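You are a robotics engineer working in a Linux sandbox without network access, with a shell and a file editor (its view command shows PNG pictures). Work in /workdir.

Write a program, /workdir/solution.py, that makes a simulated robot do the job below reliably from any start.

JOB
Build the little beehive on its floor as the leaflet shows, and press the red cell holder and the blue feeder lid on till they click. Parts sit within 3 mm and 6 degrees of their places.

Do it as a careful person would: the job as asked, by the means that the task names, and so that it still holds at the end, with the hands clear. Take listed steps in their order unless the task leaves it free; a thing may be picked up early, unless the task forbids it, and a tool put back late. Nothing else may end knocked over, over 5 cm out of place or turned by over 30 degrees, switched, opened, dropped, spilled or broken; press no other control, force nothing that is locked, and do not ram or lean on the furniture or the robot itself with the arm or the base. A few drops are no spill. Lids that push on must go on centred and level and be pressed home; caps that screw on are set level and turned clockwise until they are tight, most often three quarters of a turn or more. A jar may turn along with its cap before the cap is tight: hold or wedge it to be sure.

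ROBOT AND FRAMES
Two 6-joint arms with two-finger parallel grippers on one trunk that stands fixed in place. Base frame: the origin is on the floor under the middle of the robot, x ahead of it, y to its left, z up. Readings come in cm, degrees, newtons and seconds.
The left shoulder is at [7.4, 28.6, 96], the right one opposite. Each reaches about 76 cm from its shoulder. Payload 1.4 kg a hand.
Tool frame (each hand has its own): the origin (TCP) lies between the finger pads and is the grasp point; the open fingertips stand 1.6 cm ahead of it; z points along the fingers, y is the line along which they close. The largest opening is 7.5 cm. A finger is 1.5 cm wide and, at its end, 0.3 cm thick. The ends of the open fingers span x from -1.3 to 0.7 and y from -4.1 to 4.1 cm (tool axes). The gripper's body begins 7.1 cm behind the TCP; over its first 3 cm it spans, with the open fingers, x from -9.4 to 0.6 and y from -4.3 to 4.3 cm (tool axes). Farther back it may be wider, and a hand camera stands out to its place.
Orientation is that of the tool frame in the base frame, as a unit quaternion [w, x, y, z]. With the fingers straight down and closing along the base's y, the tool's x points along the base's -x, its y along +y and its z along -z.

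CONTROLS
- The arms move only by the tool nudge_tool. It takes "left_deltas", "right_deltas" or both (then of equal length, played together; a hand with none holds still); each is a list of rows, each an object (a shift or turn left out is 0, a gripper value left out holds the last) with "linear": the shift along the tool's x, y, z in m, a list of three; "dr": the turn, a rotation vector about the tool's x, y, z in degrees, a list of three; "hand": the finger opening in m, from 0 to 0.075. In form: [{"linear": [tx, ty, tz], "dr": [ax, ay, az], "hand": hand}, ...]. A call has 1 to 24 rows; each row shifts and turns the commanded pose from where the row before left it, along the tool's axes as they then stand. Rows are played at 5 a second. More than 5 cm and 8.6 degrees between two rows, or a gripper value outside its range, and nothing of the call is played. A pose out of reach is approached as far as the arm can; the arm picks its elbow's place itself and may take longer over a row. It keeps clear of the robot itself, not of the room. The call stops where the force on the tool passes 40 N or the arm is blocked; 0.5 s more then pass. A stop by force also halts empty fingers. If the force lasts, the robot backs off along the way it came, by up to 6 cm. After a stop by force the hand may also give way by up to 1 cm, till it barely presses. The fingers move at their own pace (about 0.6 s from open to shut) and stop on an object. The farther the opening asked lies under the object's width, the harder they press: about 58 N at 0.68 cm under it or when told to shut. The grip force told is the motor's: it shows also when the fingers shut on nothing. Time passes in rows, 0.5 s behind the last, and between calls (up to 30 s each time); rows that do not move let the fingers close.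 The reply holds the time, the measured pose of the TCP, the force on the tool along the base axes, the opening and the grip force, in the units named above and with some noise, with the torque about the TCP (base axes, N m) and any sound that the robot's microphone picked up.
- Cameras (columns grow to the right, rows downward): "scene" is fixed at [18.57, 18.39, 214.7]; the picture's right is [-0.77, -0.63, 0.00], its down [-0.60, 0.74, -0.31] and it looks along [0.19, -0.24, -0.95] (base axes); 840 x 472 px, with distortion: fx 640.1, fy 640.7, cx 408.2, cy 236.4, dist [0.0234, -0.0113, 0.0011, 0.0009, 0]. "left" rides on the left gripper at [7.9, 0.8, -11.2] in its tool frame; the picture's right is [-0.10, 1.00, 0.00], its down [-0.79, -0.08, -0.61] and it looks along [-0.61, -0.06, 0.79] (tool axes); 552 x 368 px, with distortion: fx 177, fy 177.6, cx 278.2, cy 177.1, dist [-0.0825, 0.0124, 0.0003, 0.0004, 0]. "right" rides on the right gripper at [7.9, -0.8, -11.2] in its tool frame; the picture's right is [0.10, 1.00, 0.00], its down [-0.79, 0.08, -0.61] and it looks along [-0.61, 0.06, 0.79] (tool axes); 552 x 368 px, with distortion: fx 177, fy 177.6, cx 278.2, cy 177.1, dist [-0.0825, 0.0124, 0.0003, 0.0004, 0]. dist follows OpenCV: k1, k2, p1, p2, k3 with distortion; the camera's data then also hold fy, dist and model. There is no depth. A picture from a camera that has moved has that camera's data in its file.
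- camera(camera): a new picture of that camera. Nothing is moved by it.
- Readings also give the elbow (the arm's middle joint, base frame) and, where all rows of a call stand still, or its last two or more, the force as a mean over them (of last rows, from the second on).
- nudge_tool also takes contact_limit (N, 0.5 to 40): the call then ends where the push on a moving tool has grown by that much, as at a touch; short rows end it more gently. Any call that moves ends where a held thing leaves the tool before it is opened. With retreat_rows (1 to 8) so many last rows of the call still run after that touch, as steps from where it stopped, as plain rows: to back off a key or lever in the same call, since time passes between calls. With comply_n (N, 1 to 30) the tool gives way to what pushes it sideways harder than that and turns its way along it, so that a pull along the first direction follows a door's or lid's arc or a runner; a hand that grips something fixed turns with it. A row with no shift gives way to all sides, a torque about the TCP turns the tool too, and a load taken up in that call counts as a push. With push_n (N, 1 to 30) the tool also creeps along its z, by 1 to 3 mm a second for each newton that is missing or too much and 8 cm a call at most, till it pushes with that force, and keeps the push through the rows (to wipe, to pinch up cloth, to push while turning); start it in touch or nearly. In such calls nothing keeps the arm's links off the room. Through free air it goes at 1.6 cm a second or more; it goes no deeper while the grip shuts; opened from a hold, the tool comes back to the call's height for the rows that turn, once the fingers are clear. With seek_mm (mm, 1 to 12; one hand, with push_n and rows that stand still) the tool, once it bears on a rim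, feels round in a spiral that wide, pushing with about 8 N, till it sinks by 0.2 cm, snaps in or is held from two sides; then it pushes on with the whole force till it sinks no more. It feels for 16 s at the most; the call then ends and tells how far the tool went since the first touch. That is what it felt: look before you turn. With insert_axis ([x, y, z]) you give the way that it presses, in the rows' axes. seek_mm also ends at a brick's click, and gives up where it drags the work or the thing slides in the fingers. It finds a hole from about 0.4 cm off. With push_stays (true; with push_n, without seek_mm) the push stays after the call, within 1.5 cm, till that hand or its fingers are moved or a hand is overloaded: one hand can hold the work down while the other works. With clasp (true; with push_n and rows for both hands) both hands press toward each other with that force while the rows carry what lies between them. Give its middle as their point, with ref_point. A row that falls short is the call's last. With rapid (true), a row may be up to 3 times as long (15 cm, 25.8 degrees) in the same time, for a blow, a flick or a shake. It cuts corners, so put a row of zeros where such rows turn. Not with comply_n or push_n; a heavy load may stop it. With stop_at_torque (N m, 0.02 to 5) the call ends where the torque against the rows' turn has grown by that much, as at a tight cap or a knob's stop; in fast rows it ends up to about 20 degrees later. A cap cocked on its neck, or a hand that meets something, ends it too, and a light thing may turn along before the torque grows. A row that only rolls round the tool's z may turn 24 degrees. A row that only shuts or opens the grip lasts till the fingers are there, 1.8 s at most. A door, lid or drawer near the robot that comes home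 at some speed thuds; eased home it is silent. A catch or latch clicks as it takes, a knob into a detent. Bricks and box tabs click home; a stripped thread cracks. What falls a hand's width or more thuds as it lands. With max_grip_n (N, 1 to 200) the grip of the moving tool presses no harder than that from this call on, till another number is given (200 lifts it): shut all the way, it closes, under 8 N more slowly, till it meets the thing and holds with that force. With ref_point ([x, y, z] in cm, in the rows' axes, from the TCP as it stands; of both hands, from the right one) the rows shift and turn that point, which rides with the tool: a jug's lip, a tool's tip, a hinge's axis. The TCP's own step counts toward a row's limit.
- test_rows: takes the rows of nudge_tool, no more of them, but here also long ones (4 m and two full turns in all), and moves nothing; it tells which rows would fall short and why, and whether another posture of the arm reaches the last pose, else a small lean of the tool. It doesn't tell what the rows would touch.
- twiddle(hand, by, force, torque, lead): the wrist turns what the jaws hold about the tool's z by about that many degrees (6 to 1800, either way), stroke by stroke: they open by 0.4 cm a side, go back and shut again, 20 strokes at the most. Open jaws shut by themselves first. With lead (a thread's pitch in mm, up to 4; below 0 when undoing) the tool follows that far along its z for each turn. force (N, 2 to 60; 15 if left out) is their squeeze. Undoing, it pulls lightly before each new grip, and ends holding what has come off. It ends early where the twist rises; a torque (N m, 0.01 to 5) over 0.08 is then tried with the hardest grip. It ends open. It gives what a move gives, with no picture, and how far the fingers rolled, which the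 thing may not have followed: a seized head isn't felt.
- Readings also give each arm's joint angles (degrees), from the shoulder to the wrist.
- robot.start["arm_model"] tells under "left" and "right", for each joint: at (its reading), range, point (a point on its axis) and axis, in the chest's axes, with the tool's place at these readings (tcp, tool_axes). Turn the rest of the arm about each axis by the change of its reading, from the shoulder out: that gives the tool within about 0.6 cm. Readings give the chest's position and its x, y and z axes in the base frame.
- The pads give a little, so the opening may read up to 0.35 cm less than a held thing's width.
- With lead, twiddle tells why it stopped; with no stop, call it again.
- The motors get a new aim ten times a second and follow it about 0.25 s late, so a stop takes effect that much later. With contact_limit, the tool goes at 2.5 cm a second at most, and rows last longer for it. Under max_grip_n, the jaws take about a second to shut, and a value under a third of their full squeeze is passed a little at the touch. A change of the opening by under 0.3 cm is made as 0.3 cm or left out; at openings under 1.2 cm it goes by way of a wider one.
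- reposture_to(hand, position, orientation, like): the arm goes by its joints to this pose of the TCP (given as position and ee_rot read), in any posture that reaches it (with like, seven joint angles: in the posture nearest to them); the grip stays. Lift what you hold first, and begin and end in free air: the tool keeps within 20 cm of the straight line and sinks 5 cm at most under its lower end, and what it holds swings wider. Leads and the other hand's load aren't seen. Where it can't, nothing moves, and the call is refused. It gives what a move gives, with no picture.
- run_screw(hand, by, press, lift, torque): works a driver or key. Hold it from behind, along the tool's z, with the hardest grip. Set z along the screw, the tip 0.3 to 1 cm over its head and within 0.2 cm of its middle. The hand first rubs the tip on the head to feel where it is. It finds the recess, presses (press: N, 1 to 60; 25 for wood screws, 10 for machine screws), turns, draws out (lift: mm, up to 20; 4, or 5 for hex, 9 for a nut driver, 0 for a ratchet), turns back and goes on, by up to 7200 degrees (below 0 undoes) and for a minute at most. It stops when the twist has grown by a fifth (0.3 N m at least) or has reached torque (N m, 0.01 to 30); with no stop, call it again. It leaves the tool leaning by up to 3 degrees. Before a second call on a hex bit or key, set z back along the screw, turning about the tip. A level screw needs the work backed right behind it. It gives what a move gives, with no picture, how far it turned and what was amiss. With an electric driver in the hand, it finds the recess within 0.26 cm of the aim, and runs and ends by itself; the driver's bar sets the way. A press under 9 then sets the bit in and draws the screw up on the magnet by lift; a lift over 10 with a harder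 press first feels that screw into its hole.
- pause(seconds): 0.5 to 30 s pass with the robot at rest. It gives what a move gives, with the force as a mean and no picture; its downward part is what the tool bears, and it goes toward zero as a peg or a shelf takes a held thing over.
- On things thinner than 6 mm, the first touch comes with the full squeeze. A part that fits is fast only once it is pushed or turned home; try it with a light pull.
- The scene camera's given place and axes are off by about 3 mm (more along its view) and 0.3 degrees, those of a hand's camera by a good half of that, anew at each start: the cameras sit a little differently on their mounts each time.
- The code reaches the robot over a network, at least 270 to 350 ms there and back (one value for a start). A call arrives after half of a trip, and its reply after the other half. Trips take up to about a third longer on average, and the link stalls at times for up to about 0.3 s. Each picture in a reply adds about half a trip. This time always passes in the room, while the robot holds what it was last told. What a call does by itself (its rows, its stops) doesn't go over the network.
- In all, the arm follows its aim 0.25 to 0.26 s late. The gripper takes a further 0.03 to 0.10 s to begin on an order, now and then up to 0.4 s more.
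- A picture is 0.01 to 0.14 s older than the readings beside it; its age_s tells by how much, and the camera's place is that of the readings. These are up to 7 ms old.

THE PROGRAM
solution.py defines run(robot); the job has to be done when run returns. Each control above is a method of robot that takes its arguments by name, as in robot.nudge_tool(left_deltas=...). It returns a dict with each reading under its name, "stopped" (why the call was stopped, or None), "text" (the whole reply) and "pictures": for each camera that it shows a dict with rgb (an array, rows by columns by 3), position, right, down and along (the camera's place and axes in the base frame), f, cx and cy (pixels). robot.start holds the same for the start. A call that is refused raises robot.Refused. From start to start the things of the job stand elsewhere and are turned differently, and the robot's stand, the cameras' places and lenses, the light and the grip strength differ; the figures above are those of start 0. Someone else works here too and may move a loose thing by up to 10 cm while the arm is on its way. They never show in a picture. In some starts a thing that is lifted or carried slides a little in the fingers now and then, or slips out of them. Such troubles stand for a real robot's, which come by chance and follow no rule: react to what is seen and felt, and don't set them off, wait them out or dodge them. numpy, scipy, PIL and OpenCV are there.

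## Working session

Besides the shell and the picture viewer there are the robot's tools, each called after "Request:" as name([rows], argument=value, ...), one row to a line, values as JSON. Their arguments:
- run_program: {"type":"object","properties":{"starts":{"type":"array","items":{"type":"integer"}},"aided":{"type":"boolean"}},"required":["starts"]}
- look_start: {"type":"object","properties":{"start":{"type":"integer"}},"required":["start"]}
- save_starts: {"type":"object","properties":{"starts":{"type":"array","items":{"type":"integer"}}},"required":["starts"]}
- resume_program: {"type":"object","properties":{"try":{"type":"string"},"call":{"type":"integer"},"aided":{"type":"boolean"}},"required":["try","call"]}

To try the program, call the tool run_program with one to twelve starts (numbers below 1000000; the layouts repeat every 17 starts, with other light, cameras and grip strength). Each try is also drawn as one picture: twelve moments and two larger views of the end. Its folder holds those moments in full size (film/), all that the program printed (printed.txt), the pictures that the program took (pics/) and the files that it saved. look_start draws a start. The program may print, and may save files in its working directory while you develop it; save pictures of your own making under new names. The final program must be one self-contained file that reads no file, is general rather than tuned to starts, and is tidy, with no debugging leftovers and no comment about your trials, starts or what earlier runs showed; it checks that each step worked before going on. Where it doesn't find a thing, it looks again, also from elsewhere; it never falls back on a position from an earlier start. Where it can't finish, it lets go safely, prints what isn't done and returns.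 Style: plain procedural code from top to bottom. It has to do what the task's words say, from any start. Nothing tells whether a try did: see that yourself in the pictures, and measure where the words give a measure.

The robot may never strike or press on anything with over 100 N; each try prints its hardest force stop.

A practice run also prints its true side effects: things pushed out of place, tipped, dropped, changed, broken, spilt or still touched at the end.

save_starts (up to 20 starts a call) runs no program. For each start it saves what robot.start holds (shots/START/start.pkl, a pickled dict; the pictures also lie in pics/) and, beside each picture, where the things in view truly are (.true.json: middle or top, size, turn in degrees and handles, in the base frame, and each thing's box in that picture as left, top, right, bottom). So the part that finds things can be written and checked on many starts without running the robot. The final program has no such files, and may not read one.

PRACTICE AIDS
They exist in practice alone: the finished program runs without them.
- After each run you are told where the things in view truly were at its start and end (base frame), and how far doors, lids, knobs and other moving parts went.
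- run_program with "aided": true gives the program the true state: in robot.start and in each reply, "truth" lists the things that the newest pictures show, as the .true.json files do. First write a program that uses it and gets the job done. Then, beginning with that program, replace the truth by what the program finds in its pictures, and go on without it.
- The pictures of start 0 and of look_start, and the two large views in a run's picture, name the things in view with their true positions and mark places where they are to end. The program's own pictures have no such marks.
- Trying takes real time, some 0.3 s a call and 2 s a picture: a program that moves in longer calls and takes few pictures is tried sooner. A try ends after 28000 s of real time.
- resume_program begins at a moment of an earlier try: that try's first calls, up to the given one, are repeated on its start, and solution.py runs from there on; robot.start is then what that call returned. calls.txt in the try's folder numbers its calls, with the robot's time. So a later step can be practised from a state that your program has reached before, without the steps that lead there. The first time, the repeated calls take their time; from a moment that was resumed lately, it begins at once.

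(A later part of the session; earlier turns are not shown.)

```bash
cd /workdir; cat src/e_fit.py src/f_parts.py
```

```text
# ------------------------------------------------------------------------------------- fitting the shapes to pictures

PROFILE_STEP = 0.5      # pixels between the samples across an edge
EDGE_NOISE = 1.0        # pixels


def make_view(camera, picture):
    image = np.ascontiguousarray(picture["rgb"][..., :3], np.float32)
    lens = (picture["f"], picture.get("fy", picture["f"]), picture["cx"], picture["cy"], *picture.get("dist", [0] * 5))
    return {"camera": camera + " camera", "image": image, "soft": cv2.GaussianBlur(image, (0, 0), 0.6), "lens": lens}


def camera_pose(picture):
    axes = np.transpose([picture["right"], picture["down"], picture["along"]])
    return pose(picture["position"], Rotation.from_matrix(axes).as_matrix())


def project(view, points):
    """The pixels of points in the base frame, and whether they lie in the picture."""
    fx, fy, cx, cy, k1, k2, p1, p2, k3 = view["lens"]
    local = into(where(view["camera"]), points)
    depth = np.maximum(local[..., 2], 1e-3)
    x, y = np.clip(local[..., 0] / depth, -3, 3), np.clip(local[..., 1] / depth, -3, 3)
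    square = x * x + y * y
    radial = 1 + square * (k1 + square * (k2 + square * k3))
    u = cx + fx * (x * radial + 2 * p1 * x * y + p2 * (square + 2 * x * x))
    v = cy + fy * (y * radial + 2 * p2 * x * y + p1 * (square + 2 * y * y))
    rows, columns = view["image"].shape[:2]
    inside = (local[..., 2] > 1) & (u > 2) & (u < columns - 3) & (v > 2) & (v < rows - 3)
    return np.stack([u, v], axis=-1), inside & (square < 1.5 * (cx ** 2 + cy ** 2) / fx ** 2)


def colours_at(image, pixels):
    """The picture's values at rows of pixels."""
    return cv2.remap(image, pixels.astype(np.float32), None, cv2.INTER_CUBIC, borderMode=cv2.BORDER_REPLICATE)


def visible_edges(view, names):
    """The points on these bodies' edges that the view should show, each in its body's own frame."""
    eye = where(view["camera"])[:3, 3]
    edges = {}
    for name in names:
        frame = where(name)
        points, along = outline_of(OUTLINES[name], into(frame, eye))
        world = carried(frame, points)
        pixels, inside = project(view, world)
        run = length(project(view, world + along @ frame[:3, :3].T * 0.25)[0] - pixels)
        keep = np.flatnonzero(inside & (np.cumsum(np.minimum(run / 2, 1)) % 1 < run / 2))
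        if name in SHAPES:
            keep = keep[~things_hide(view["camera"], world[keep], things())]
            keep = keep[~robot_hides(view["camera"], world[keep])]
        if len(keep):
            edges[name] = points[keep], along[keep]
    return edges


def measure_edges(view, edges, reach):
    """For each edge point: how its pixel moves across the edge, and the picture's edges within reach of it."""
    world = np.vstack([carried(where(name), points) for name, (points, _) in edges.items()])
    along = np.vstack([along @ where(name)[:3, :3].T for name, (_, along) in edges.items()])
    pixels = project(view, world)[0]
    motion = np.stack([project(view, world + 0.01 * axis)[0] - pixels for axis in np.eye(3)], axis=-1) / 0.01
    tangent = unit(np.einsum("nij,nj->ni", motion, along))
    normal = tangent[:, ::-1] * (1, -1)
    offsets = np.arange(-reach - 1, reach + 1.1, PROFILE_STEP)
    across = pixels[:, None] + offsets[:, None] * normal[:, None]
    profile = sum(colours_at(view["soft"], across + shift * tangent[:, None]) for shift in (-1.2, 0, 1.2)) / 3
    slope = length(profile[:, 2:] - profile[:, :-2]) / (2 * PROFILE_STEP)
    before, middle, after = slope[:, :-2], slope[:, 1:-1], slope[:, 2:]
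    contrast = middle / (length(profile[:, 2:-2]) + 50)
    quality = np.where((middle > before) & (middle >= after) & (contrast > 0.015), contrast / (contrast + 0.06), 0)
    exact = offsets[2:-2] + PROFILE_STEP * (after - before) / np.maximum(4 * middle - 2 * before - 2 * after, 1e-6)
    best = np.argsort(-quality, axis=1)[:, :max(3, int(reach * 0.6))]
    return {"camera": view["camera"], "world": world, "push": np.einsum("ni,nij->nj", normal, motion),
            "owner": np.concatenate([[name] * len(points) for name, (points, _) in edges.items()]),
            "offset": np.take_along_axis(exact, best, 1), "quality": np.take_along_axis(quality, best, 1)}


def edge_rates(found, name):
    """How far each edge point moves across its edge, in pixels, for each unit of a step of this body."""
    frame = where(name)
    moved = [owner for owner in set(found["owner"]) if name in lineage(owner)]
    sign = np.isin(found["owner"], moved).astype(float) - (name in lineage(found["camera"]))
    push = found["push"] @ frame[:3, :3] * sign[:, None]
    return np.c_[push, np.radians(np.cross(into(frame, found["world"]), push))]


def nearest_edges(offset, quality, expected, gate):
    """For expected offsets, with any number of leading axes: the likeliest edge's offset and its weight."""
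    weight = quality / (1 + ((offset - expected[..., None]) / gate) ** 2) ** 2
    best = weight.argmax(axis=-1)[..., None]
    return np.take_along_axis(offset + 0 * weight, best, -1)[..., 0], np.take_along_axis(weight, best, -1)[..., 0]


def lock_on(views, names, body, spread, tries=150):
    """Moves one body to the best of many local fits, begun at random within its spread."""
    edges = [(view, visible_edges(view, names)) for view in views]
    edges = [(view, seen) for view, seen in edges if seen]
    rates = [edge_rates(measure_edges(view, seen, 2), body) * spread for view, seen in edges]
    if not edges or np.count_nonzero(length(np.vstack(rates))) < 12:
        return
    rates = np.vstack(rates)
    used = RANDOM.permutation(np.flatnonzero(length(rates)))[:400]
    reach = int(np.clip(2.5 * np.percentile(length(rates[used]), 80) + 3, 5, 30))
    found = [measure_edges(view, seen, reach) for view, seen in edges]
    offset, quality = (np.vstack([part[key] for part in found])[used] for key in ("offset", "quality"))
    rates = rates[used]
    grid = np.arange(-reach - 6, reach + 6.1, 0.25)
    squares = (rates[:, :, None] * rates[:, None]).reshape(-1, 36)
    steps = RANDOM.normal(size=(tries, 6)) * np.linspace(0, 1.4, tries)[:, None] ** 0.5
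    for gate in (4.0, 2.5, 1.5):
        targets, weights = nearest_edges(offset, quality, grid[:, None] + 0 * offset[:, 0], gate)
        for _ in range(4):
            cells = np.clip(np.rint((steps @ rates.T - grid[0]) / 0.25), 0, len(grid) - 1).astype(int)
            target, weight = (np.take_along_axis(table, cells, 0) for table in (targets, weights))
            normal = (weight @ squares).reshape(-1, 6, 6) + np.eye(6) * gate ** 2
            steps = np.linalg.solve(normal, ((weight * target) @ rates)[..., None])[..., 0]
    best = np.argmax(weight.sum(axis=1) - (0.3 + len(used) / 300) * np.sum(steps ** 2, axis=1))
    WORLD[body]["pose"] = WORLD[body]["pose"] @ stepped(steps[best] * spread)


def refine(views, names, spreads, expected):
    """Fits all bodies in spreads together, each held toward its expected pose. Returns for each name how many edge
    points should show and what share of them does."""
    bodies = list(spreads)
    scale = np.concatenate([spreads[body] for body in bodies])
    tally = {name: np.zeros(2) for name in names}
    for gates in ((2.0, 1.5, 1.2), (1.2, 1.0, 1.0, 1.0)):
        edges = [(view, visible_edges(view, names)) for view in views]
        found = [measure_edges(view, seen, 4) for view, seen in edges if seen]
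        if not found:
            return {name: (0, 0.0) for name in names}
        rates = np.vstack([np.hstack([edge_rates(part, body) for body in bodies]) for part in found]) * scale
        offset, quality = (np.vstack([part[key] for part in found]) for key in ("offset", "quality"))
        strayed = np.concatenate([step_between(expected[body], WORLD[body]["pose"]) for body in bodies]) / scale
        step = np.zeros(len(scale))
        for gate in gates:
            target, weight = nearest_edges(offset, quality, rates @ step, gate)
            weighted = rates.T * weight / EDGE_NOISE ** 2
            step = np.linalg.solve(weighted @ rates + np.eye(len(scale)), weighted @ target - strayed)
        for body, change in zip(bodies, (step * scale).reshape(-1, 6)):
            WORLD[body]["pose"] = WORLD[body]["pose"] @ stepped(change)
    owner = np.concatenate([part["owner"] for part in found])
    matched = ((np.abs(offset - (rates @ step)[:, None]) < 0.8) & (quality > 0)).any(axis=1)
    return {name: (np.sum(owner == name), matched[owner == name].sum() / max(1, np.sum(owner == name)))
            for name in names}


# -------------------------------------------------------------------------------------------------------------- parts
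# The hive's x runs along its long side, and its entrance faces -y.

TABLE = 74.0
FRAMES = ["frame 1", "frame 2", "frame 3", "frame 4"]
SMALL = ["grille", "block", "holder", "dish", "cup", "lid"]
ORDER = ["grille", "block", "box", *FRAMES, "dummy", "crown", "holder", "dish", "cup", "lid", "roof"]

SHAPES = {
    "floor": make_shape(
        mirrored((7.7, 8.9, 5.3, 6.5, 0, 0.4), "xy") + mirrored((4.2, 8.9, -6.5, 6.5, 0.4, 0.8), "x")
        + mirrored((-4.2, 4.2, 2.7, 6.5, 0.4, 0.8), "y") + mirrored((4.95, 8.9, -6.5, 6.5, 0.8, 1.4), "x")
        + mirrored((-4.95, 4.95, 3.45, 6.5, 0.8, 1.4), "y") + mirrored((7.5, 8.9, -6.5, 6.5, 1.4, 3.0), "x")
        + mirrored((3.55, 7.5, -6.5, -5.5, 1.4, 3.0), "x") + mirrored((6.75, 7.35, 4.75, 5.35, 1.4, 3.9), "xy")
        + mirrored((2.6, 3.4, -5.25, -5.0, 1.4, 1.7), "x") + mirrored((2.6, 3.4, -6.9, -6.65, 1.4, 1.7), "x")
        + [(-7.5, 7.5, 5.5, 6.5, 1.4, 3.0), (-5.5, 5.5, -9.5, -6.5, 1.0, 1.4)]),
    "grille": make_shape([(-4.8, 4.8, -3.3, 3.3, 0, 0.4), (-2, 2, -0.55, 0.55, 0.4, 1.6)]),
    "block": make_shape([(-3.4, 3.4, -0.6, 0.6, 0.7, 1.55)] + mirrored((1.07, 3.4, -0.6, 0.6, 0, 0.7), "x")),
    "box": make_shape(
        mirrored((7.5, 8.9, -6.5, 6.5, 0, 9), "x") + mirrored((-7.5, 7.5, 5.5, 6.5, 0, 8), "y")
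        + mirrored((-7.5, 7.5, 6.1, 6.5, 8, 9), "y") + mirrored((0.9, 2.1, 5.5, 6.1, 8, 9), "xy")
        + mirrored((3.9, 5.1, 5.5, 6.1, 8, 9), "xy") + mirrored((6.9, 7.5, 5.5, 6.1, 8, 9), "xy"),
        [(x, 0, 0, 0.25, 9, 9.75) for x in (-8.2, 8.2)]),
    **dict.fromkeys(FRAMES, make_shape(
        [(-0.8, 0.8, -6, 6, 6.7, 7.6), (-0.6, 0.6, -4.4, 4.4, 0, 0.65), (-0.3, 0.3, -4.4, 4.4, 0.65, 6.7)]
        + mirrored((-0.6, 0.6, 4.4, 5, 0, 6.7), "y"))),
    "dummy": make_shape([(-0.8, 0.8, -6, 6, 6.7, 7.6), (-0.5, 0.5, -5, 5, 0, 6.7)]),
    "crown": make_shape([(-8.9, 8.9, -6.5, 6.5, 0, 0.8), (0.6, 1.9, -3.1, 3.1, 0.8, 2.4)],
                        holes=[(-4.2, 0, 1.14, 0.8), (4.8, 0, 0.94, 0.8), (-8.2, 0, 0.35, 0.8), (8.2, 0, 0.35, 0.8)]),
    "holder": make_shape(tubes=[(0, 0, 0, 0.78, 0, 0.66), (0, 0, 0, 1.4, 0.66, 2.0)]),
    "dish": make_shape(tubes=[(0, 0, 0, 1.0, 0, 0.6), (0, 0, 0, 3.0, 0.6, 0.9), (0, 0, 2.67, 3.0, 0.9, 3.0),
                              (0, 0, 0, 0.65, 0.9, 2.3)]),
    "cup": make_shape(tubes=[(0, 0, 0, 1.25, 0, 1.9)]),
    "lid": make_shape(tubes=[(0, 0, 0, 2.6, 0, 0.4), (0, 0, 0, 3.0, 0.4, 0.67), (0, 0, 0, 0.85, 0.67, 1.8)]),
    "roof": make_shape([(-9.8, 9.8, -7.4, 7.4, 0, 5.9), (-10, 10, -7.6, 7.6, 5.9, 6.05),
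                        (-4.45, 4.45, -0.9, 0.9, 6.05, 7.8)]),
    "stand": make_shape(
        [(-8.5, 8.5, -6.3, 6.3, 0, 0.6)] + mirrored((-8.5, 8.5, 5.4, 6.3, 0.6, 7.9), "y")
        + mirrored((1.1, 2.3, 5.4, 6.3, 7.9, 8.2), "xy") + mirrored((4.5, 5.7, 5.4, 6.3, 7.9, 8.2), "xy")
        + mirrored((7.9, 8.5, 5.4, 6.3, 7.9, 8.2), "xy")),
    "leaflet": make_shape([(-21, 21, 0, 14, 0, 0.1)], spacing=0.8),
    "sheet": make_shape([(-21, 21, 0, 29.7, 0, 0.2)], spacing=0.8)}
IN_STAND = {name: shifted(x, 0, 1.2) for name, x in zip(FRAMES + ["dummy"], (-6.8, -3.4, 3.4, 6.8, 0))}
COMES_WITH = {"stand": IN_STAND, "leaflet": {"sheet": shifted(z=0.8) @ turned(x=59)}}


def finger_outline(opening):
    """Points along the edges at which a hand's camera sees its own fingers against the room."""
    knots = np.array([(-4.4, 0.09, -3.4), (-1.58, -0.05, 0.02), (-0.35, -0.03, 1.49), (0.65, 0.03, 1.6),
                      (0.65, 0.24, 1.6), (0.6, 0.75, -1.08), (0.72, 2.0, -4.39)]) + (0, opening / 2, 0)
    lines = [np.linspace(knots[i], knots[i + 1], 15) * (1, side, 1) for i in (0, 1, 2, 4, 5) for side in (-1, 1)]
    return {"points": np.vstack([(line[1:] + line[:-1]) / 2 for line in lines]), "tubes": [],
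            "along": unit(np.vstack([np.diff(line, axis=0) for line in lines]))}


OUTLINES = {**SHAPES, **dict.fromkeys(HANDS, finger_outline(7.5))}


def make_rim(height, key=0.0, play=(0.09, 0.09), roomy=True):
    """An edge that a part can catch on, at a height above its seat. key: the height, in the part, of what has to fit.
    play: how far off it may be in x and y. roomy: whether there is room for a run-up above the edge."""
    return {"height": height, "key": key * UP, "play": np.array(play), "roomy": roomy}


def make_part(fold, weight, holds, carrier=None, seat=(0, 0, 0), rims=(make_rim(0),), lift=0.0, clicks=False):
    """fold: in how many turns the part looks the same. weight: in newtons. holds: where the fingertips take it, as
    (x, y, z, heading, width). lift: from how high it has to come straight down."""
    grasps = [(tool_pose((x, y, z + 0.5 * abs(np.sin(np.radians(pitch)))), heading, pitch) @ shifted(-0.15, 0, -1.6),
               width, ((pitch - 10) / 20 if clicks else pitch / 55) ** 2 + 3 * (width > 6.5))
              for x, y, z, heading, width in holds for pitch in np.arange(-30, 61, 7.5)]
    return {"turns": np.array([turned(z=360 * i / fold) for i in range(fold)]), "round": fold > 2, "weight": weight,
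            **{column: np.array(values) for column, values in zip(("grasps", "widths", "costs"), zip(*grasps))},
            "carrier": carrier, "seat": shifted(*seat), "rims": rims, "lift": max(lift, rims[0]["height"]),
            "clicks": clicks}


PARTS = {
    "floor": make_part(1, 2.0, [(x, -0.4, 1.75, heading, 1.4) for x in (-8.2, 8.2) for heading in (-90, 90)]
                       + [(0, 6, 1.75, heading, 1.0) for heading in (0, 180)]),
    "grille": make_part(2, 0.3, [(0, 0, 0.65, 0, 1.1)], "floor", (0, 0, 0.85), [make_rim(0.55)], 3.1),
    "block": make_part(2, 0.1, [(0, 0, 0.4, 0, 1.2), (0, 0, 0.4, 90, 6.8)], "floor", (0, -5.95, 1.4),
                       [make_rim(1.6, play=(0.09, 0.13)), make_rim(0.4, play=(0.3, 0.09), roomy=False)]),
    "box": make_part(2, 2.6, [(side * 8.2, 0, 6.8, 90, 1.4) for side in (-1, 1)]
                     + [(0, side * 6, 6.3, 0, 1.0) for side in (-1, 1)], "floor", (0, 0, 3), [make_rim(0.9)]),
    **{name: make_part(2, 0.5, [(0, 0, 6.65, 90, 1.6)], "box", (x, 0, 1.3),
                       [make_rim(6.7, play=(0.35, 0.22), roomy=False), make_rim(1.0, key=6.7)], 8.3)
       for name, x in zip(FRAMES + ["dummy"], (-6, -3, 0, 3, 6))},
    "crown": make_part(1, 1.2, [(1.25, 0, 1.05, heading, 1.3) for heading in (-90, 90)], "box", (0, 0, 9.05),
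                       [make_rim(0.75)]),
    "holder": make_part(24, 0.1, [(0, 0, 1.05, 0, 2.8)], "crown", (4.8, 0, 0.14), [make_rim(0.66)], 2.4, clicks=True),
    "dish": make_part(24, 0.3, [(0, 0, 1.3, 0, 6.0)], "crown", (-4.2, 0, 0.2), [make_rim(0.6)], 2.2),
    "cup": make_part(24, 0.1, [(0, 0, 0.7, 0, 2.5)], "dish", (0, 0, 0.85), [make_rim(1.45)], 2.1),
    "lid": make_part(24, 0.2, [(0, 0, 0.9, 0, 1.7)], "dish", (0, 0, 2.6), [make_rim(0.4)], clicks=True),
    "roof": make_part(2, 3.0, [(x, 0, 6.4, 0, 1.8) for x in (0.5, 2)], "crown", (0, 0, -0.65), [make_rim(1.45)], 5.3)}
BUILT = []


def seat_in_hive(name):
    part = PARTS[name]
    return part["seat"] if part["carrier"] is None else seat_in_hive(part["carrier"]) @ part["seat"]


def seat_of(name):
    return where(PARTS[name]["carrier"]) @ PARTS[name]["seat"]
```

```bash
cd /workdir; cat src/g_find.py
```

```text
# ------------------------------------------------------------------------------------------------------ finding things
# A tint is (log red/green, log blue/green, log brightness), less that of the table. A colour runs from shade to light.

COLOURS = {"table": ((0.0, 0.0, -0.7), (0.0, 0.0, 0.2)), "grey": ((0.14, -0.16, -0.5), (0.11, -0.09, 0.5)),
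           "pine": ((0.36, -0.56, 0.1), (0.17, -0.26, 0.38)), "brown": ((0.52, -0.95, -1.2), (0.33, -0.42, -0.1)),
           "dark": ((0.55, -0.6, -1.8), (0.36, -0.25, -0.4)), "yellow": ((0.33, -1.3, -0.8), (0.19, -0.6, 0.25)),
           "sage": ((0.03, -0.43, -1.0), (0.04, -0.3, 0.25)), "green": ((-0.66, -0.7, -1.1), (-0.3, -0.42, 0.0)),
           "red": ((1.05, -0.2, -0.7), (0.55, -0.08, 0.05)), "blue": ((-0.38, 0.26, -0.6), (-0.13, 0.11, 0.15))}
PAINT = {"floor": ["brown"], "grille": ["grey"], "block": ["yellow"], "box": ["sage"], "dummy": ["dark"],
         "crown": ["pine"], "holder": ["red"], "dish": ["grey"], "cup": ["green"], "lid": ["blue"], "roof": ["grey"],
         "leaflet": ["grey"], "sheet": ["grey", "pine"], "stand": ["pine", "brown", "dark", "yellow"],
         **dict.fromkeys(FRAMES, ["pine", "yellow", "brown"])}
TABLE_TINT = {}
CELLS = corners(np.arange(10, 100), np.arange(-70, 70), (TABLE,))   # the table's plane, centimetre by centimetre
GROUND = {"bare": np.zeros(len(CELLS), bool), "seen": np.zeros(len(CELLS), bool)}


def tint_of(colours):
    logs = np.log(np.maximum(colours, 0) + 10)
    return np.stack([logs[..., 0] - logs[..., 1], logs[..., 2] - logs[..., 1], logs.mean(axis=-1)], axis=-1)


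def values_at(image, pixels):
    rows, columns = image.shape[:2]
    return image[np.clip(np.rint(pixels[..., 1]).astype(int), 0, rows - 1),
                 np.clip(np.rint(pixels[..., 0]).astype(int), 0, columns - 1)]


def learn_table_tint(view):
    """Takes the commonest bluish tint in the middle of the work area as the table's."""
    points = corners(np.arange(35, 70), np.arange(-40, 40), (TABLE,))
    pixels, inside = project(view, points)
    tints = tint_of(values_at(view["soft"], pixels[inside & ~robot_hides(view["camera"], points)]))
    blueness = tints[:, 1] - tints[:, 0]
    tint = np.median(tints[blueness >= np.percentile(blueness, 75)], axis=0)
    TABLE_TINT[view["camera"]] = np.median(tints[np.argsort(length((tints - tint)[:, :2]))[:len(tints) // 3]], axis=0)


def shares_of(view, colours):
    """For colours in a view: the share of each of COLOURS."""
    tints = (tint_of(colours) - TABLE_TINT[view["camera"]]).astype(np.float32)
    likely = []
    for ends in np.array(list(COLOURS.values()), np.float32):
        width = 0.035 + 0.1 * length(ends.mean(axis=0)[:2])
        scale = np.array([width, width, 0.3], np.float32)
        away, run = (tints - ends[0]) / scale, (ends[1] - ends[0]) / scale
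        away -= np.clip(away @ run / (run @ run), 0, 1)[..., None] * run
        likely.append((1 + np.sum(away * away, axis=-1) / 6) ** -4.5 / width ** 1.5)
    return np.stack(likely, axis=-1) / (sum(likely) + 0.15)[..., None]


def colour_shares(view):
    if "shares" not in view:
        view["shares"] = shares_of(view, view["soft"])
    return view["shares"]


def map_ground(view):
    """Notes which cells the view shows, and where it shows the bare table."""
    pixels, inside = project(view, CELLS)
    seen = inside & ~robot_hides(view["camera"], CELLS) & ~things_hide(view["camera"], CELLS, things())
    GROUND["seen"] |= seen
    GROUND["bare"] |= seen & (values_at(colour_shares(view), pixels)[:, 0] > 0.6)
    solid = cv2.morphologyEx(GROUND["bare"].reshape(90, -1).astype(np.uint8), cv2.MORPH_OPEN, np.ones((3, 3)))
    patches = cv2.connectedComponents(cv2.dilate(solid, np.ones((9, 9))))[1][solid > 0]
    GROUND["outline"] = ConvexHull(CELLS[solid.ravel() > 0][patches == np.bincount(patches).argmax(), :2]).equations


def off_table(points):
    """How far the points lie outside the part of the table that has been seen; below zero inside."""
    return np.max(points[..., :2] @ GROUND["outline"][:, :2].T + GROUND["outline"][:, 2], axis=-1)


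def points_inside(shape):
    points = RANDOM.uniform(shape["low"], shape["high"], (3000, 3))
    return points[depth_outside(shape, points) < -0.05][:120]


SOLIDS = {name: points_inside(shape) for name, shape in SHAPES.items()}


def paint_of(name):
    return np.isin(list(COLOURS), PAINT[name]).astype(np.float32)


def family(name):
    return [other for other in things() if name in lineage(other)]


def top_samples(name):
    """Points on top of a thing and of what it carries, with their paints, and pairs of low and high points just beside
    it. They are given in the base's axes, from the point on the table under its origin."""
    members = family(name)
    extent = np.vstack([carried(where(member), SHAPES[member]["points"]) for member in members])[:, :2]
    across, along = (np.arange(low - 1.5, high + 1.5, 0.25) for low, high in zip(extent.min(axis=0), extent.max(axis=0)))
    grid = corners(across, along, (TABLE,))
    sky = where(name)[:3, 3] + 5000 * UP
    hits = np.array([first_hit(SHAPES[member], into(where(member), sky), into(where(member), grid)) for member in members])
    height = np.maximum((sky[2] - TABLE) * (1 - hits.min(axis=0)), 0).astype(np.float32).reshape(len(across), -1)
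    near, far = (cv2.dilate(height, cv2.getStructuringElement(cv2.MORPH_ELLIPSE, (size, size))) for size in (5, 7))
    core = RANDOM.permutation(np.flatnonzero(cv2.erode(height, np.ones((3, 3))) > 0))[:60]
    ring = RANDOM.permutation(np.flatnonzero(~binary_fill_holes(near) & (far > 0)))[:40]
    grid -= (*where(name)[:2, 3], TABLE)
    heights = height.ravel()[core] * (RANDOM.uniform(0.2, 1, len(core)) if name == "box" else 1)
    return (grid[core] + np.outer(heights, UP), np.array([paint_of(members[i]) for i in hits.argmin(axis=0)[core]]),
            np.array([grid[ring], grid[ring] + np.outer(far.ravel()[ring], UP)]))


def open_pixels(view, names):
    """A map of where the picture shows neither the robot nor these things."""
    fx, fy, cx, cy, *distortion = view["lens"]
    rows, columns = view["image"].shape[:2]
    pixels = corners(np.arange(1.5, rows, 4), np.arange(1.5, columns, 4), (0,))[:, None, 1::-1].copy()
    rays = cv2.undistortPoints(pixels, np.array([[fx, 0, cx], [0, fy, cy], [0, 0, 1]]), np.array(distortion, float))
    eye = where(view["camera"])
    rays = np.c_[rays[:, 0], np.ones(len(rays))] @ eye[:3, :3].T
    points = eye[:3, 3] + rays * np.minimum((eye[2, 3] - TABLE) / np.maximum(-rays[:, 2], 1e-6), 400)[:, None]
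    hidden = robot_hides(view["camera"], points) | things_hide(view["camera"], points, names)
    return ~cv2.resize(hidden.reshape(len(np.arange(1.5, rows, 4)), -1).astype(np.uint8), (columns, rows)).astype(bool)


def colour_match(view, shown, samples, places):
    """For each place (x, y, turn): how well the colours on and beside the thing fit, and what share of it shows."""
    core, paints, ring = samples
    points, count = np.vstack([core, *ring]), len(core)
    flat = (points[:, :2] @ (1, 1j)) * np.exp(1j * np.radians(places[:, 2:])) + places[:, :2] @ [[1], [1j]]
    pixels, inside = project(view, np.dstack([flat.real, flat.imag, 0 * flat.real + points[:, 2] + TABLE]))
    seen, shares = inside & values_at(shown, pixels), values_at(colour_shares(view), pixels)
    on = np.sum(np.sum(shares[:, :count] * paints, axis=-1) * seen[:, :count], axis=1) / (seen[:, :count].sum(axis=1) + 1)
    beside = 0.7 * shares[:, count:] @ paints.mean(axis=0) + 0.3 * (1 - shares[:, count:, 0])
    beside = np.where(seen[:, count:], beside, 0.15).reshape(len(places), 2, -1)
    return on - beside.min(axis=1).mean(axis=1), seen[:, :count].mean(axis=1)


def joint_match(views, shown, samples, places):
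    """The colour match over several views; what shows only a little counts for less."""
    match, share = np.transpose([colour_match(*pair, samples, places) for pair in zip(views, shown)], (1, 0, 2))
    return np.sum(match * share, axis=0) / np.maximum(share.sum(axis=0), 0.7)


def candidates(views, shown, name, samples):
    """The places (x, y, turn) on the table that the colours speak for, for a thing that lies as it does now."""
    size = length(SHAPES[name]["high"] - SHAPES[name]["low"])
    spacing = min(0.5 + size / 12, 2.5)
    span = 1 if is_round(name) else 180 if is_upright(name) and name not in ("floor", "crown", "stand") else 360
    if name == "leaflet":
        places = corners(np.arange(50, 100, spacing), np.arange(-40, 25, spacing), (-100, -90, -80))
    else:
        places = corners(np.arange(12, 95, spacing), np.arange(-62, 56, spacing), np.arange(0, span, 22.5))
        places = places[off_table(places) < 3 - size / 5]
    few = samples[0][:16], samples[1][:16], samples[2][:, :6]
    places = places[np.argsort(-joint_match(views, shown, few, places))[:800]]
    for noise in (0.5, 0.4, 0.3, 0.2, 0.1):
        places = places[np.argsort(-joint_match(views, shown, samples, places))[:100]]
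        steps = RANDOM.normal(size=(7, len(places), 3)) * (spacing, spacing, 110 * spacing / size) * noise
        places = np.vstack([places, *(places + steps)])
    scores = joint_match(views, shown, samples, places)
    chosen = []
    for place in places[np.argsort(-scores)[:np.sum(scores > max(0.1, 0.6 * scores.max()))]]:
        if len(chosen) < 3 and all(length((place - other)[:2]) > 2 or abs(wrapped(place[2] - other[2], span)) > 12
                                   for other in chosen):
            chosen.append(place)
    return chosen + [place + 180 * UP for place in chosen[:1] if span == 360]


def is_upright(name):
    return tilt_of(where(name)) < 10


def is_round(name):
    return name in PARTS and PARTS[name]["round"] and is_upright(name)


def table_spread(name, shift, turn):
    """The spread of a thing that rests on the table."""
    if not is_upright(name):
        return np.array([shift] * 3 + [turn / 2] * 3)
    return np.array([shift, shift, 1e-3, 1e-3, 1e-3, 1e-3 if is_round(name) else turn])


def overall(fit, names=None):
    """The share of these bodies' edge points that a fit has matched."""
    counts, shares = np.transpose([fit[name] for name in names or fit])
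    return counts @ shares / (counts.sum() + 4)


def search(views, name, rest):
    """Looks all over the table for a thing that lies as in the pose rest. Returns a score and the best pose."""
    rest = shifted(*-rest[:2, 3]) @ rest
    put(name, rest)
    members, samples = family(name), top_samples(name)
    shown = [open_pixels(view, [other for other in things() if other not in members]) for view in views]
    best = 0.0, rest
    for x, y, turn in candidates(views, shown, name, samples):
        put(name, shifted(x, y) @ turned(z=turn) @ rest)
        for share in (1.0, 0.4):
            lock_on(views, members, name, table_spread(name, 0.6 * share, 5 * share))
        fit = refine(views, members, {name: table_spread(name, 0.5, 4)}, {name: where(name)})
        place = np.array([[*where(name)[:2, 3], yaw_of(where(name) @ inverse(rest))]])
        score = joint_match(views, shown, samples, place)[0] * overall(fit)
        best = max(best, (score, where(name)), key=lambda pair: pair[0])
    return best


def aim_by_colour(view, hand):
    """Turns a hand about its camera till the known things and the bare table show in their colours."""
    loose = [name for name in things() if WORLD[name]["parent"] is None]
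    samples = [top_samples(name) for name in loose]
    ground = CELLS[RANDOM.permutation(np.flatnonzero(GROUND["bare"] & (np.abs(CELLS[:, 1]) < 50)))[:400]]
    points = np.vstack([ground] + [core + (*where(name)[:2, 3], TABLE) for name, (core, _, _) in zip(loose, samples)])
    paints = np.vstack([np.tile(np.eye(len(COLOURS))[0], (len(ground), 1))] + [sample[1] for sample in samples])
    keep = ~things_hide(view["camera"], points + 0.1 * UP, things())
    eye, shown = where(view["camera"]), open_pixels(view, [])
    local, paints = into(eye, points[keep]), paints[keep]
    turns = np.zeros((1, 3))
    for noise, count in ((3.5, 1500), (1.0, 30), (0.4, 30)):
        turns = (turns[:, None] + RANDOM.normal(size=(len(turns), count, 3)) * noise).reshape(-1, 3)
        pixels, inside = project(view, carried(eye, local @ Rotation.from_rotvec(turns, degrees=True).as_matrix()))
        match = np.sum(values_at(colour_shares(view), pixels) * paints, axis=-1)
        scores = np.where(inside & values_at(shown, pixels), match, 0.55).mean(axis=1)
        turns = turns[np.argsort(-scores)[:15]]
    put(hand, eye @ turned(*turns[0]) @ inverse(WORLD[view["camera"]]["pose"]))
```

```bash
cd /workdir; cat src/h_plan.py
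```

```text
# ----------------------------------------------------------------------------------------------------------- planning
# Choices are weighed by costs; BARRED or more means that it can't be done.

BARRED = 100.0
REST = {"left": np.array([15.0, -32, 110, 78, 0, 0]), "right": np.array([-15.0, -32, 110, 78, 0, 0])}
MOST_INWARD = 72.0      # the swing at which an arm meets the trunk
SHUNNED = {hand: [] for hand in HANDS}      # postures in which a step has failed, each with its cost
TRUNK = make_shape([(-20, 14, -50, 50, 0, 97), (-20, 12, -14, 14, 97, 160)], spacing=20)


def skin(hulls, spacing):
    """Points all over these convex pieces."""
    points = []
    for face in np.vstack([hull["faces"] for hull in hulls]):
        count = int(np.ceil(length(face - np.roll(face, 1, axis=0)).max() / spacing))
        points += [(i, j, count - i - j) @ face / count for i in range(count + 1) for j in range(count + 1 - i)]
    points = np.array(points)
    spread = np.unique(np.round(points / spacing), axis=0, return_index=True)[1]
    return np.vstack([points[spread]] + [hull["corners"] for hull in hulls])


FINGER_SKIN = np.vstack([skin(FINGER_HULLS[:1], 0.5), skin(FINGER_HULLS[1:], 1.2)])
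PALM_SKIN = skin(PALM_HULLS + CAMERA_HULLS, 2.0)
ROUGH_SKINS = skin(FINGER_HULLS, 4.0), skin(PALM_HULLS + CAMERA_HULLS, 4.0)
HAND_CORNERS = np.vstack([PALM_HULLS[0]["corners"], CAMERA_HULLS[0]["corners"]])
LINK_SKINS = {index: skin([LINK_HULLS[index]], 7.0) for index in (2, 3)}
HAND_MARGINS = np.r_[np.tile(0.07 * (1.6 - FINGER_SKIN[:, 2]), 2), np.full(len(PALM_SKIN), 1.0)]


def hand_points(opening, finger=FINGER_SKIN, palm=PALM_SKIN):
    finger = finger + (0, opening / 2, 0)
    return np.vstack([finger, finger * (1, -1, 1), palm])


def outside_bounds(shape, points):
    return length(np.maximum(np.maximum(shape["low"] - points, points - shape["high"]), 0))


def hand_room(tool, opening, names):
    """The least room, up to 1 cm, that the hand has beyond its margins."""
    points = carried(tool, hand_points(opening))
    room = min(1.0, np.min(points[:, 2] - HAND_MARGINS) - TABLE + 0.1)
    for name in names:
        local = into(where(name), points)
        near = outside_bounds(SHAPES[name], local) < HAND_MARGINS + room
        if near.any():
            room = min(room, np.min(depth_outside(SHAPES[name], local[near]) - HAND_MARGINS[near]))
    return room


def crowding(tool, opening, names):
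    """The cost of a hand's nearness to these things."""
    room = hand_room(tool, opening, names)
    return BARRED if room < -0.15 else 8 * max(0.3 - room, 0) + 1 - room


def strain(hand, tools):
    """The cost of tool poses for the arm's joints and for coming near to the trunk."""
    joints = joints_to_read(hand, tools)
    room = np.minimum(joints - JOINT_LOW, JOINT_HIGH - joints)
    room[..., 0] = np.minimum(room[..., 0], MOST_INWARD + joints[..., 0] * np.sign(ARM_FOOT[hand][1]))
    ahead = np.min(tools[..., 0, :3] @ HAND_CORNERS.T, axis=-1) + tools[..., 0, 3] - TRUNK["high"][0]
    room = np.concatenate([room, ahead[..., None]], axis=-1)
    tight = np.maximum(1 - room / (40, 40, 60, 18, 70, 35, 10), 0)
    stretched = 12 * np.maximum(1 - room[..., 2] / 32, 0) ** 2
    shunned = sum(cost * np.maximum(1 - length(joints - posture) / 30, 0) for posture, cost in SHUNNED[hand])
    barred = BARRED * (room < (5, 5, 16, 4, 8, 6, 3.5)).any(axis=-1)
    return tight ** 2 @ (3, 3, 6, 2, 3, 3, 5) + stretched + shunned + barred


def lifting_strain(hand, name, tools):
    """The cost of holding a part with these tool poses and of lifting it from there."""
    lifted = strain(hand, shifted(z=max(PARTS[name]["lift"], 2.5) + 2) @ tools)
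    return strain(hand, tools) + np.where(lifted < BARRED, lifted / 2, lifted)


def grasp_strain(hand, name, frames):
    """The cost of taking a part at these poses, for each of its turns and grasps."""
    part = PARTS[name]
    return lifting_strain(hand, name, frames[..., None, None, :, :] @ part["turns"][:, None] @ part["grasps"]) + part["costs"]


def holder_of(name):
    return WORLD[name]["parent"] if WORLD[name]["parent"] in HANDS else None


def tool_for(name, frame):
    """The pose of the tool that brings the part it holds to this pose."""
    return frame @ inverse(WORLD[name]["pose"])


def rough_cost(name, starts, goals):
    """The cost of taking a part from start to goal poses in one grasp, whatever stands in the way."""
    return np.min([(0.6 * grasp_strain(hand, name, starts).min(axis=-2) + grasp_strain(hand, name, goals).min(axis=-2))
                   .min(axis=-1) for hand in HANDS], axis=0)


def others_than(name):
    return [other for other in things() if name not in lineage(other)]


def askew(grasps, skew, lean):
    """The grasps, turned about the part's upright and leant aside, with the fingertips kept in their place."""
    out = turned(z=skew) @ grasps @ turned(x=lean)
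    out[..., 3] += (grasps - out) @ (0, 0, 1.6, 1)
    return out


def best_grasp(name, goal, slants=((0, 0),)):
    """The best plan to take a part to the goal with one of these pairs of skew and lean; None if there is none."""
    part = PARTS[name]
    grasps = np.concatenate([askew(part["turns"][:, None] @ part["grasps"], *slant) for slant in slants], axis=1)
    slant_of, widths = np.repeat(np.abs(slants), len(part["widths"]), axis=0), np.tile(part["widths"], len(slants))
    own_costs = np.tile(part["costs"], len(slants)) + slant_of @ (1 / 6, 1 / 4)
    tools = where(name) @ grasps, goal @ grasps
    costs = [np.array([lifting_strain(hand, name, end) + own_costs for hand in HANDS]) for end in tools]
    openings = {}
    while True:
        totals = 0.6 * costs[0].min(axis=1) + costs[1].min(axis=1)
        side, index = np.unravel_index(totals.argmin(), totals.shape)
        if totals[side, index] >= BARRED / 2:
            return None
        keys = [(end, costs[end][side, :, index].argmin(), index) for end in (0, 1)]
        width, slant = widths[index], slant_of[index].sum()
        if all(key in openings for key in keys):
            return {"cost": totals[side, index], "hand": HANDS[side], "opening": openings[keys[0]], "width": width,
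                    "grasp": grasps[keys[0][1], index], "slant": slant}
        end, way, _ = key = next(key for key in keys if key not in openings)
        tool = tools[end][way, index]
        if end == 0:
            wide = min(width + 2.4 + slant / 15, 7.5)
            cost, openings[key] = min((crowding(tool, opening, things()) + wide - opening, opening)
                                      for opening in np.maximum(wide - np.array([0, 0.8, 1.4]), width + 0.7))
        else:
            cost, openings[key] = crowding(tool, width + 0.7, others_than(name)), None
        costs[end][:, way, index] += cost


def best_placing(name, goal):
    """The cost and the tool's pose to put a held part at the goal, in the turn that suits the arm best."""
    hand, tools = holder_of(name), tool_for(name, goal @ PARTS[name]["turns"])
    costs = lifting_strain(hand, name, tools)
    costs += [crowding(tool, ARMS[hand]["width"] + 0.7, others_than(name)) for tool in tools]
    return costs.min(), tools[costs.argmin()]


def plan_grasp(name, goal):
    """The hand, grasp and opening to take a part to the goal; askew only if no hand can take it squarely at all."""
    if name not in loose_things() or best_grasp(name, where(name)):
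        return best_grasp(name, goal)
    skews = range(-45, 46, 15) if is_upright(name) and not PARTS[name]["round"] else [0]
    return best_grasp(name, goal, list(itertools.product(skews, (0, -7, 7, -14, 14))))


def moving_cost(name, goal):
    """The cost of bringing a part to the goal in one grasp, from the hand or from where it lies."""
    if holder_of(name):
        return best_placing(name, goal)[0]
    plan = plan_grasp(name, goal)
    return plan["cost"] if plan else BARRED


def fetching_cost(name, spot, site):
    """The cost of taking a part from this spot to its seat, with the hive at that site built up to it."""
    now = dict(WORLD)
    put("floor", site)
    for earlier in ORDER[len(BUILT):ORDER.index(name)]:
        put(earlier, seat_of(earlier), PARTS[earlier]["carrier"])
    put(name, spot)
    plan = best_grasp(name, seat_of(name))
    WORLD.update(now)
    return plan["cost"] if plan else BARRED


def footprint(name, margin):
    low, high = SHAPES[name]["low"] - margin, SHAPES[name]["high"] + margin
    return corners(*(np.linspace(low[i], high[i], int((high[i] - low[i]) / 1.5) + 2) for i in (0, 1)), (0.5,))


def table_poses(xs, ys, turns):
    return np.array([shifted(x, y, TABLE) @ turned(z=turn) for x, y, turn in corners(xs, ys, turns)])


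def spread_over(frames, points):
    return np.einsum("nij,mj->nmi", frames[:, :3, :3], points) + frames[:, None, :3, 3]


def gaps_to(name, frame, points):
    """How near each set of points comes to a thing at that pose."""
    return outside_bounds(SHAPES[name], into(frame, points)).min(axis=-1)


def table_cost(points, room):
    """The cost of each set of points for lying off the table, or with less than this room from anything unknown."""
    known = GROUND["bare"].copy()
    for name in things():
        known |= outside_bounds(SHAPES[name], into(where(name), CELLS)) < 2.5 + SHAPES[name]["high"][2] / 3
    known = cv2.morphologyEx(known.reshape(90, -1).astype(np.uint8), cv2.MORPH_CLOSE, np.ones((2, 2)))
    clear = cv2.morphologyEx(known | (off_table(CELLS) > -1.5).reshape(90, -1), cv2.MORPH_CLOSE, np.ones((3, 3)))
    cells = (points[..., :2] - CELLS[0, :2])[..., ::-1]
    gaps = values_at(cv2.distanceTransform(clear, cv2.DIST_L2, 5), cells).min(axis=-1)
    free = (values_at(known, cells) & (off_table(points) < -0.5)).all(axis=-1)
    return BARRED * ~free + 15 * np.maximum(1 - gaps / room, 0) ** 2


def site_points(sites):
    """The table that the hive needs at these poses of its floor."""
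    return spread_over(sites, np.vstack([footprint("floor", 0.3), footprint("roof", 0.3)]))


def choose_site():
    """Where the hive is best built, and the small parts that lie in the way there."""
    sites = np.vstack([where("floor")[None], table_poses(np.arange(32, 60, 2), np.arange(-18, 15, 2), range(0, 360, 15))])
    points, costs, in_way = site_points(sites), np.r_[0, np.full(len(sites) - 1, 4.0)], {}
    for name in others_than("floor"):
        gaps = gaps_to(name, where(name), points)
        if name in SMALL:
            in_way[name] = gaps < 1.5
            costs += np.where(in_way[name], 2.5, 0.3 * np.maximum(4 - gaps, 0))
        elif WORLD[name]["parent"] is None:
            costs += np.where(gaps < 1, BARRED, 0.6 * np.maximum(4 - gaps, 0))
    costs[1:] += table_cost(points[1:], 8)
    order = np.r_[0, 1 + np.flatnonzero(costs[1:] < BARRED)]
    costs[order[1:]] += rough_cost("floor", sites[0], sites[order[1:]])
    for name in ("grille", "block", "box", FRAMES[0], FRAMES[2], "dummy", "crown", "lid", "roof"):
        seats = sites[order] @ seat_in_hive(name)
        at_seat = np.min([grasp_strain(hand, name, seats).min(axis=(1, 2)) for hand in HANDS], axis=0)
        direct = rough_cost(name, where(name), seats) if name in things() else at_seat
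        costs[order] += np.minimum(direct, at_seat + 9) * (1.7 if name in IN_STAND else 1)
    best = order[costs[order].argmin()]
    return sites[best], [name for name in in_way if in_way[name][best]]


def choose_spot(name, site):
    """A free pose on the table, off the hive's site, that a part can be put at and taken on from."""
    part, hand = PARTS[name], holder_of(name)
    spots = table_poses(np.arange(22, 62, 2.5), np.arange(-45, 46, 2.5), np.arange(0, 360 / len(part["turns"]), 30))
    points = spread_over(spots, footprint(name, 0.3))
    gaps = np.min([gaps_to(other, where(other), points) for other in others_than(name)]
                  + [gaps_to(other, site, points) - 1 for other in ("floor", "roof")], axis=0)
    costs = table_cost(points, 16) + np.where(gaps > 1.5, 0.5 * np.maximum(7 - gaps, 0), BARRED)
    spots, costs = spots[costs < BARRED], costs[costs < BARRED]
    if hand:
        rough = lifting_strain(hand, name, tool_for(name, spots[:, None] @ part["turns"])).min(axis=1)
    else:
        rough = np.minimum(rough_cost(name, where(name), spots), BARRED / 2 + length((spots - where(name))[:, :2, 3]) / 3)
    rough += np.minimum(rough_cost(name, spots, site @ seat_in_hive(name)), BARRED / 3)
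    best = BARRED / 2, None
    for count, index in enumerate(np.argsort(costs + rough)[:60]):
        if count < 12 or best[1] is None:
            cost = costs[index] + moving_cost(name, spots[index])
            if cost < best[0]:
                best = min(best, (cost + fetching_cost(name, spots[index], site), spots[index]), key=lambda pair: pair[0])
    if best[1] is None:
        raise Trouble(f"there is no room for the {name}")
    return best[1]


def other_hand(hand):
    return HANDS[hand == "left"]


def held_by(hand):
    return [name for name in things() if hand in lineage(name)]


def hand_and_load(hand):
    """Points on a hand and on what it holds, in the tool's axes."""
    tool = inverse(where(hand))
    load = [carried(tool @ where(name), SHAPES[name]["points"][::1 + len(SHAPES[name]["points"]) // 90])
            for name in held_by(hand)]
    return np.vstack([hand_points(ARMS[hand]["opening"] if load else 7.5, *ROUGH_SKINS)] + load)


def is_clear(hand):
    """Whether a hand and its load are well away from the table and the things on it."""
    points = carried(where(hand), hand_and_load(hand))
    gaps = [gaps_to(name, where(name), points) for name in things() if hand not in lineage(name)]
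    return min(gaps + [points[:, 2].min() - TABLE]) > 2


def way_room(hand, postures, other_hulls):
    """For each posture: how near it comes to things, the trunk and the other arm, and how high it is above the table."""
    points = spread_over(np.array([true_tool(hand, joints) for joints in postures]), hand_and_load(hand))
    frames = np.array([joint_frames(hand, joints) for joints in postures])
    whole = np.hstack([points] + [spread_over(frames[:, index], part) for index, part in LINK_SKINS.items()])
    gaps = [gaps_to(name, where(name), whole) for name in things() if hand not in lineage(name)]
    gaps.append(depth_outside(TRUNK, whole.reshape(-1, 3)).reshape(len(postures), -1).min(axis=1))
    for hull, frame in other_hulls:
        gaps.append((into(frame, whole) @ hull["planes"][:, :3].T + hull["planes"][:, 3]).max(axis=2).min(axis=1) - 1.5)
    return np.min(gaps, axis=0), points[..., 2].min(axis=1) - TABLE


def way_cost(gaps, heights):
    return np.maximum(3.5 - gaps, 0) ** 2 + 20 * (np.minimum(gaps, heights) < 0.5) + np.maximum(11 - heights, 0) / 5


def postures_along(hand, corners_of_way, shift, turn):
    """Postures along straight joint moves, no more than about a shift and a turn of the tool apart."""
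    postures = []
    for first, second in zip(corners_of_way, corners_of_way[1:]):
        tools = [tool_at(hand, joints) for joints in np.linspace(first, second, 7)]
        steps = np.array([step_between(*pair) for pair in zip(tools, tools[1:])])
        count = 6 * max(length(steps[:, :3]).max() / shift, length(steps[:, 3:]).max() / turn)
        postures += list(np.linspace(first, second, max(1, int(np.ceil(count))) + 1)[1:])
    return postures


def plan_way(hand, goal):
    """The cost and the corners, in joint angles, of the clearest way from the arm's posture to the goal."""
    start, hulls = ARMS[hand]["joints"], robot_hulls(other_hand(hand))
    best = np.inf, None
    for first, second, drawn_in in sorted(itertools.product((0, 12, 28), (0, 12, 28), (0, 0.45)), key=sum):
        vias = [np.clip(end + rise * np.array([0, -1, 0, 1, 0, 0]), JOINT_LOW + 3, JOINT_HIGH - 3)
                for end, rise in ((start, first), (goal, second))]
        vias[1:1] = [(1 - drawn_in) * (vias[0] + vias[1]) / 2 + drawn_in * REST[hand]] if drawn_in else []
        effort = (first + second + 60 * drawn_in) / 20
        if effort < best[0]:
            way = [start, *vias, goal]
            cost = effort + way_cost(*way_room(hand, postures_along(hand, way, 3, 12) + [goal], hulls)).sum()
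            best = min(best, (cost, way), key=lambda pair: pair[0])
    return best


def assume(hand, joints):
    ARMS[hand]["joints"] = joints
    put(hand, true_tool(hand, joints))


def is_in_way(other, goal):
    """Whether the way of one arm to a posture would be clearer with the other arm parked."""
    hand, now = other_hand(other), ARMS[other]["joints"]
    cost = plan_way(hand, goal)[0]
    if cost < 1 or np.abs(now - REST[other]).max() < 5:
        return False
    assume(other, REST[other])
    cost -= plan_way(hand, goal)[0]
    assume(other, now)
    return cost > 1


def plan_watch(worker, name, drop):
    """The posture from which the other hand's camera best sees a part in the worker's hand come down by drop."""
    hand, now = other_hand(worker), {side: ARMS[side]["joints"] for side in HANDS}
    hulls, eye = robot_hulls(worker), where(hand + " camera")
    assume(worker, joints_to_read(worker, shifted(z=-drop) @ where(worker)))
    hulls += robot_hulls(worker)
    low, high = np.maximum(SHAPES[name]["low"], (-99, -99, PARTS[name]["rims"][-1]["key"][2])), SHAPES[name]["high"]
    points = carried(where(name), corners(*np.linspace(low, np.minimum(high, (99, 99, low[2] + 2.5)), 4).T))
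    target, best_range = points.mean(axis=0), 19 + 0.35 * length(high - low)
    options = corners(np.arange(-180, 180, 15), (25, 40, 55, 70), (-80, -40, 0, 40, 80))
    sights = np.tile([tool_pose(target, *option) for option in options], (4, 1, 1))
    ranges = np.repeat(best_range + np.array([0, 4, 9, 16]), len(options))
    tools = sights @ turned(y=6) @ shifted(*-WORLD[hand + " camera"]["pose"][:3, 3])
    tools[:, :3, 3] -= ranges[:, None] * sights[:, :3, 2]
    tools, ranges = np.vstack([tools, where(hand)[None]]), np.r_[ranges, length(target - eye[:3, 3])]
    lines = np.vstack([sights[:, :3, 2], unit(target - eye[:3, 3])])
    alike = lines @ unit(target - where(worker + " camera")[:3, 3])
    costs = strain(hand, tools) / 2 + np.abs(ranges - best_range) / 4 + 4 * alike ** 2 + 6 * (lines[:, 2] + 0.65) ** 2
    costs[-1] += -0.8 if lines[-1] @ eye[:3, 2] > 0.7 else BARRED
    best = BARRED / 2, REST[hand]
    for index in np.argsort(costs)[:300]:
        if costs[index] < best[0]:
            joints = joints_to_read(hand, tools[index])
            gaps, heights = way_room(hand, [joints], hulls)
            if min(gaps[0], heights[0] - 2) > 3:
                assume(hand, joints)
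                hidden = robot_hides(hand + " camera", points) | things_hide(hand + " camera", points, loose_things())
                cost = costs[index] + 8 * hidden.mean() + 3 * way_cost(gaps - 1, heights)[0]
                best = min(best, (cost, joints), key=lambda pair: pair[0])
    for side in HANDS:
        assume(side, now[side])
    return best[1]
```

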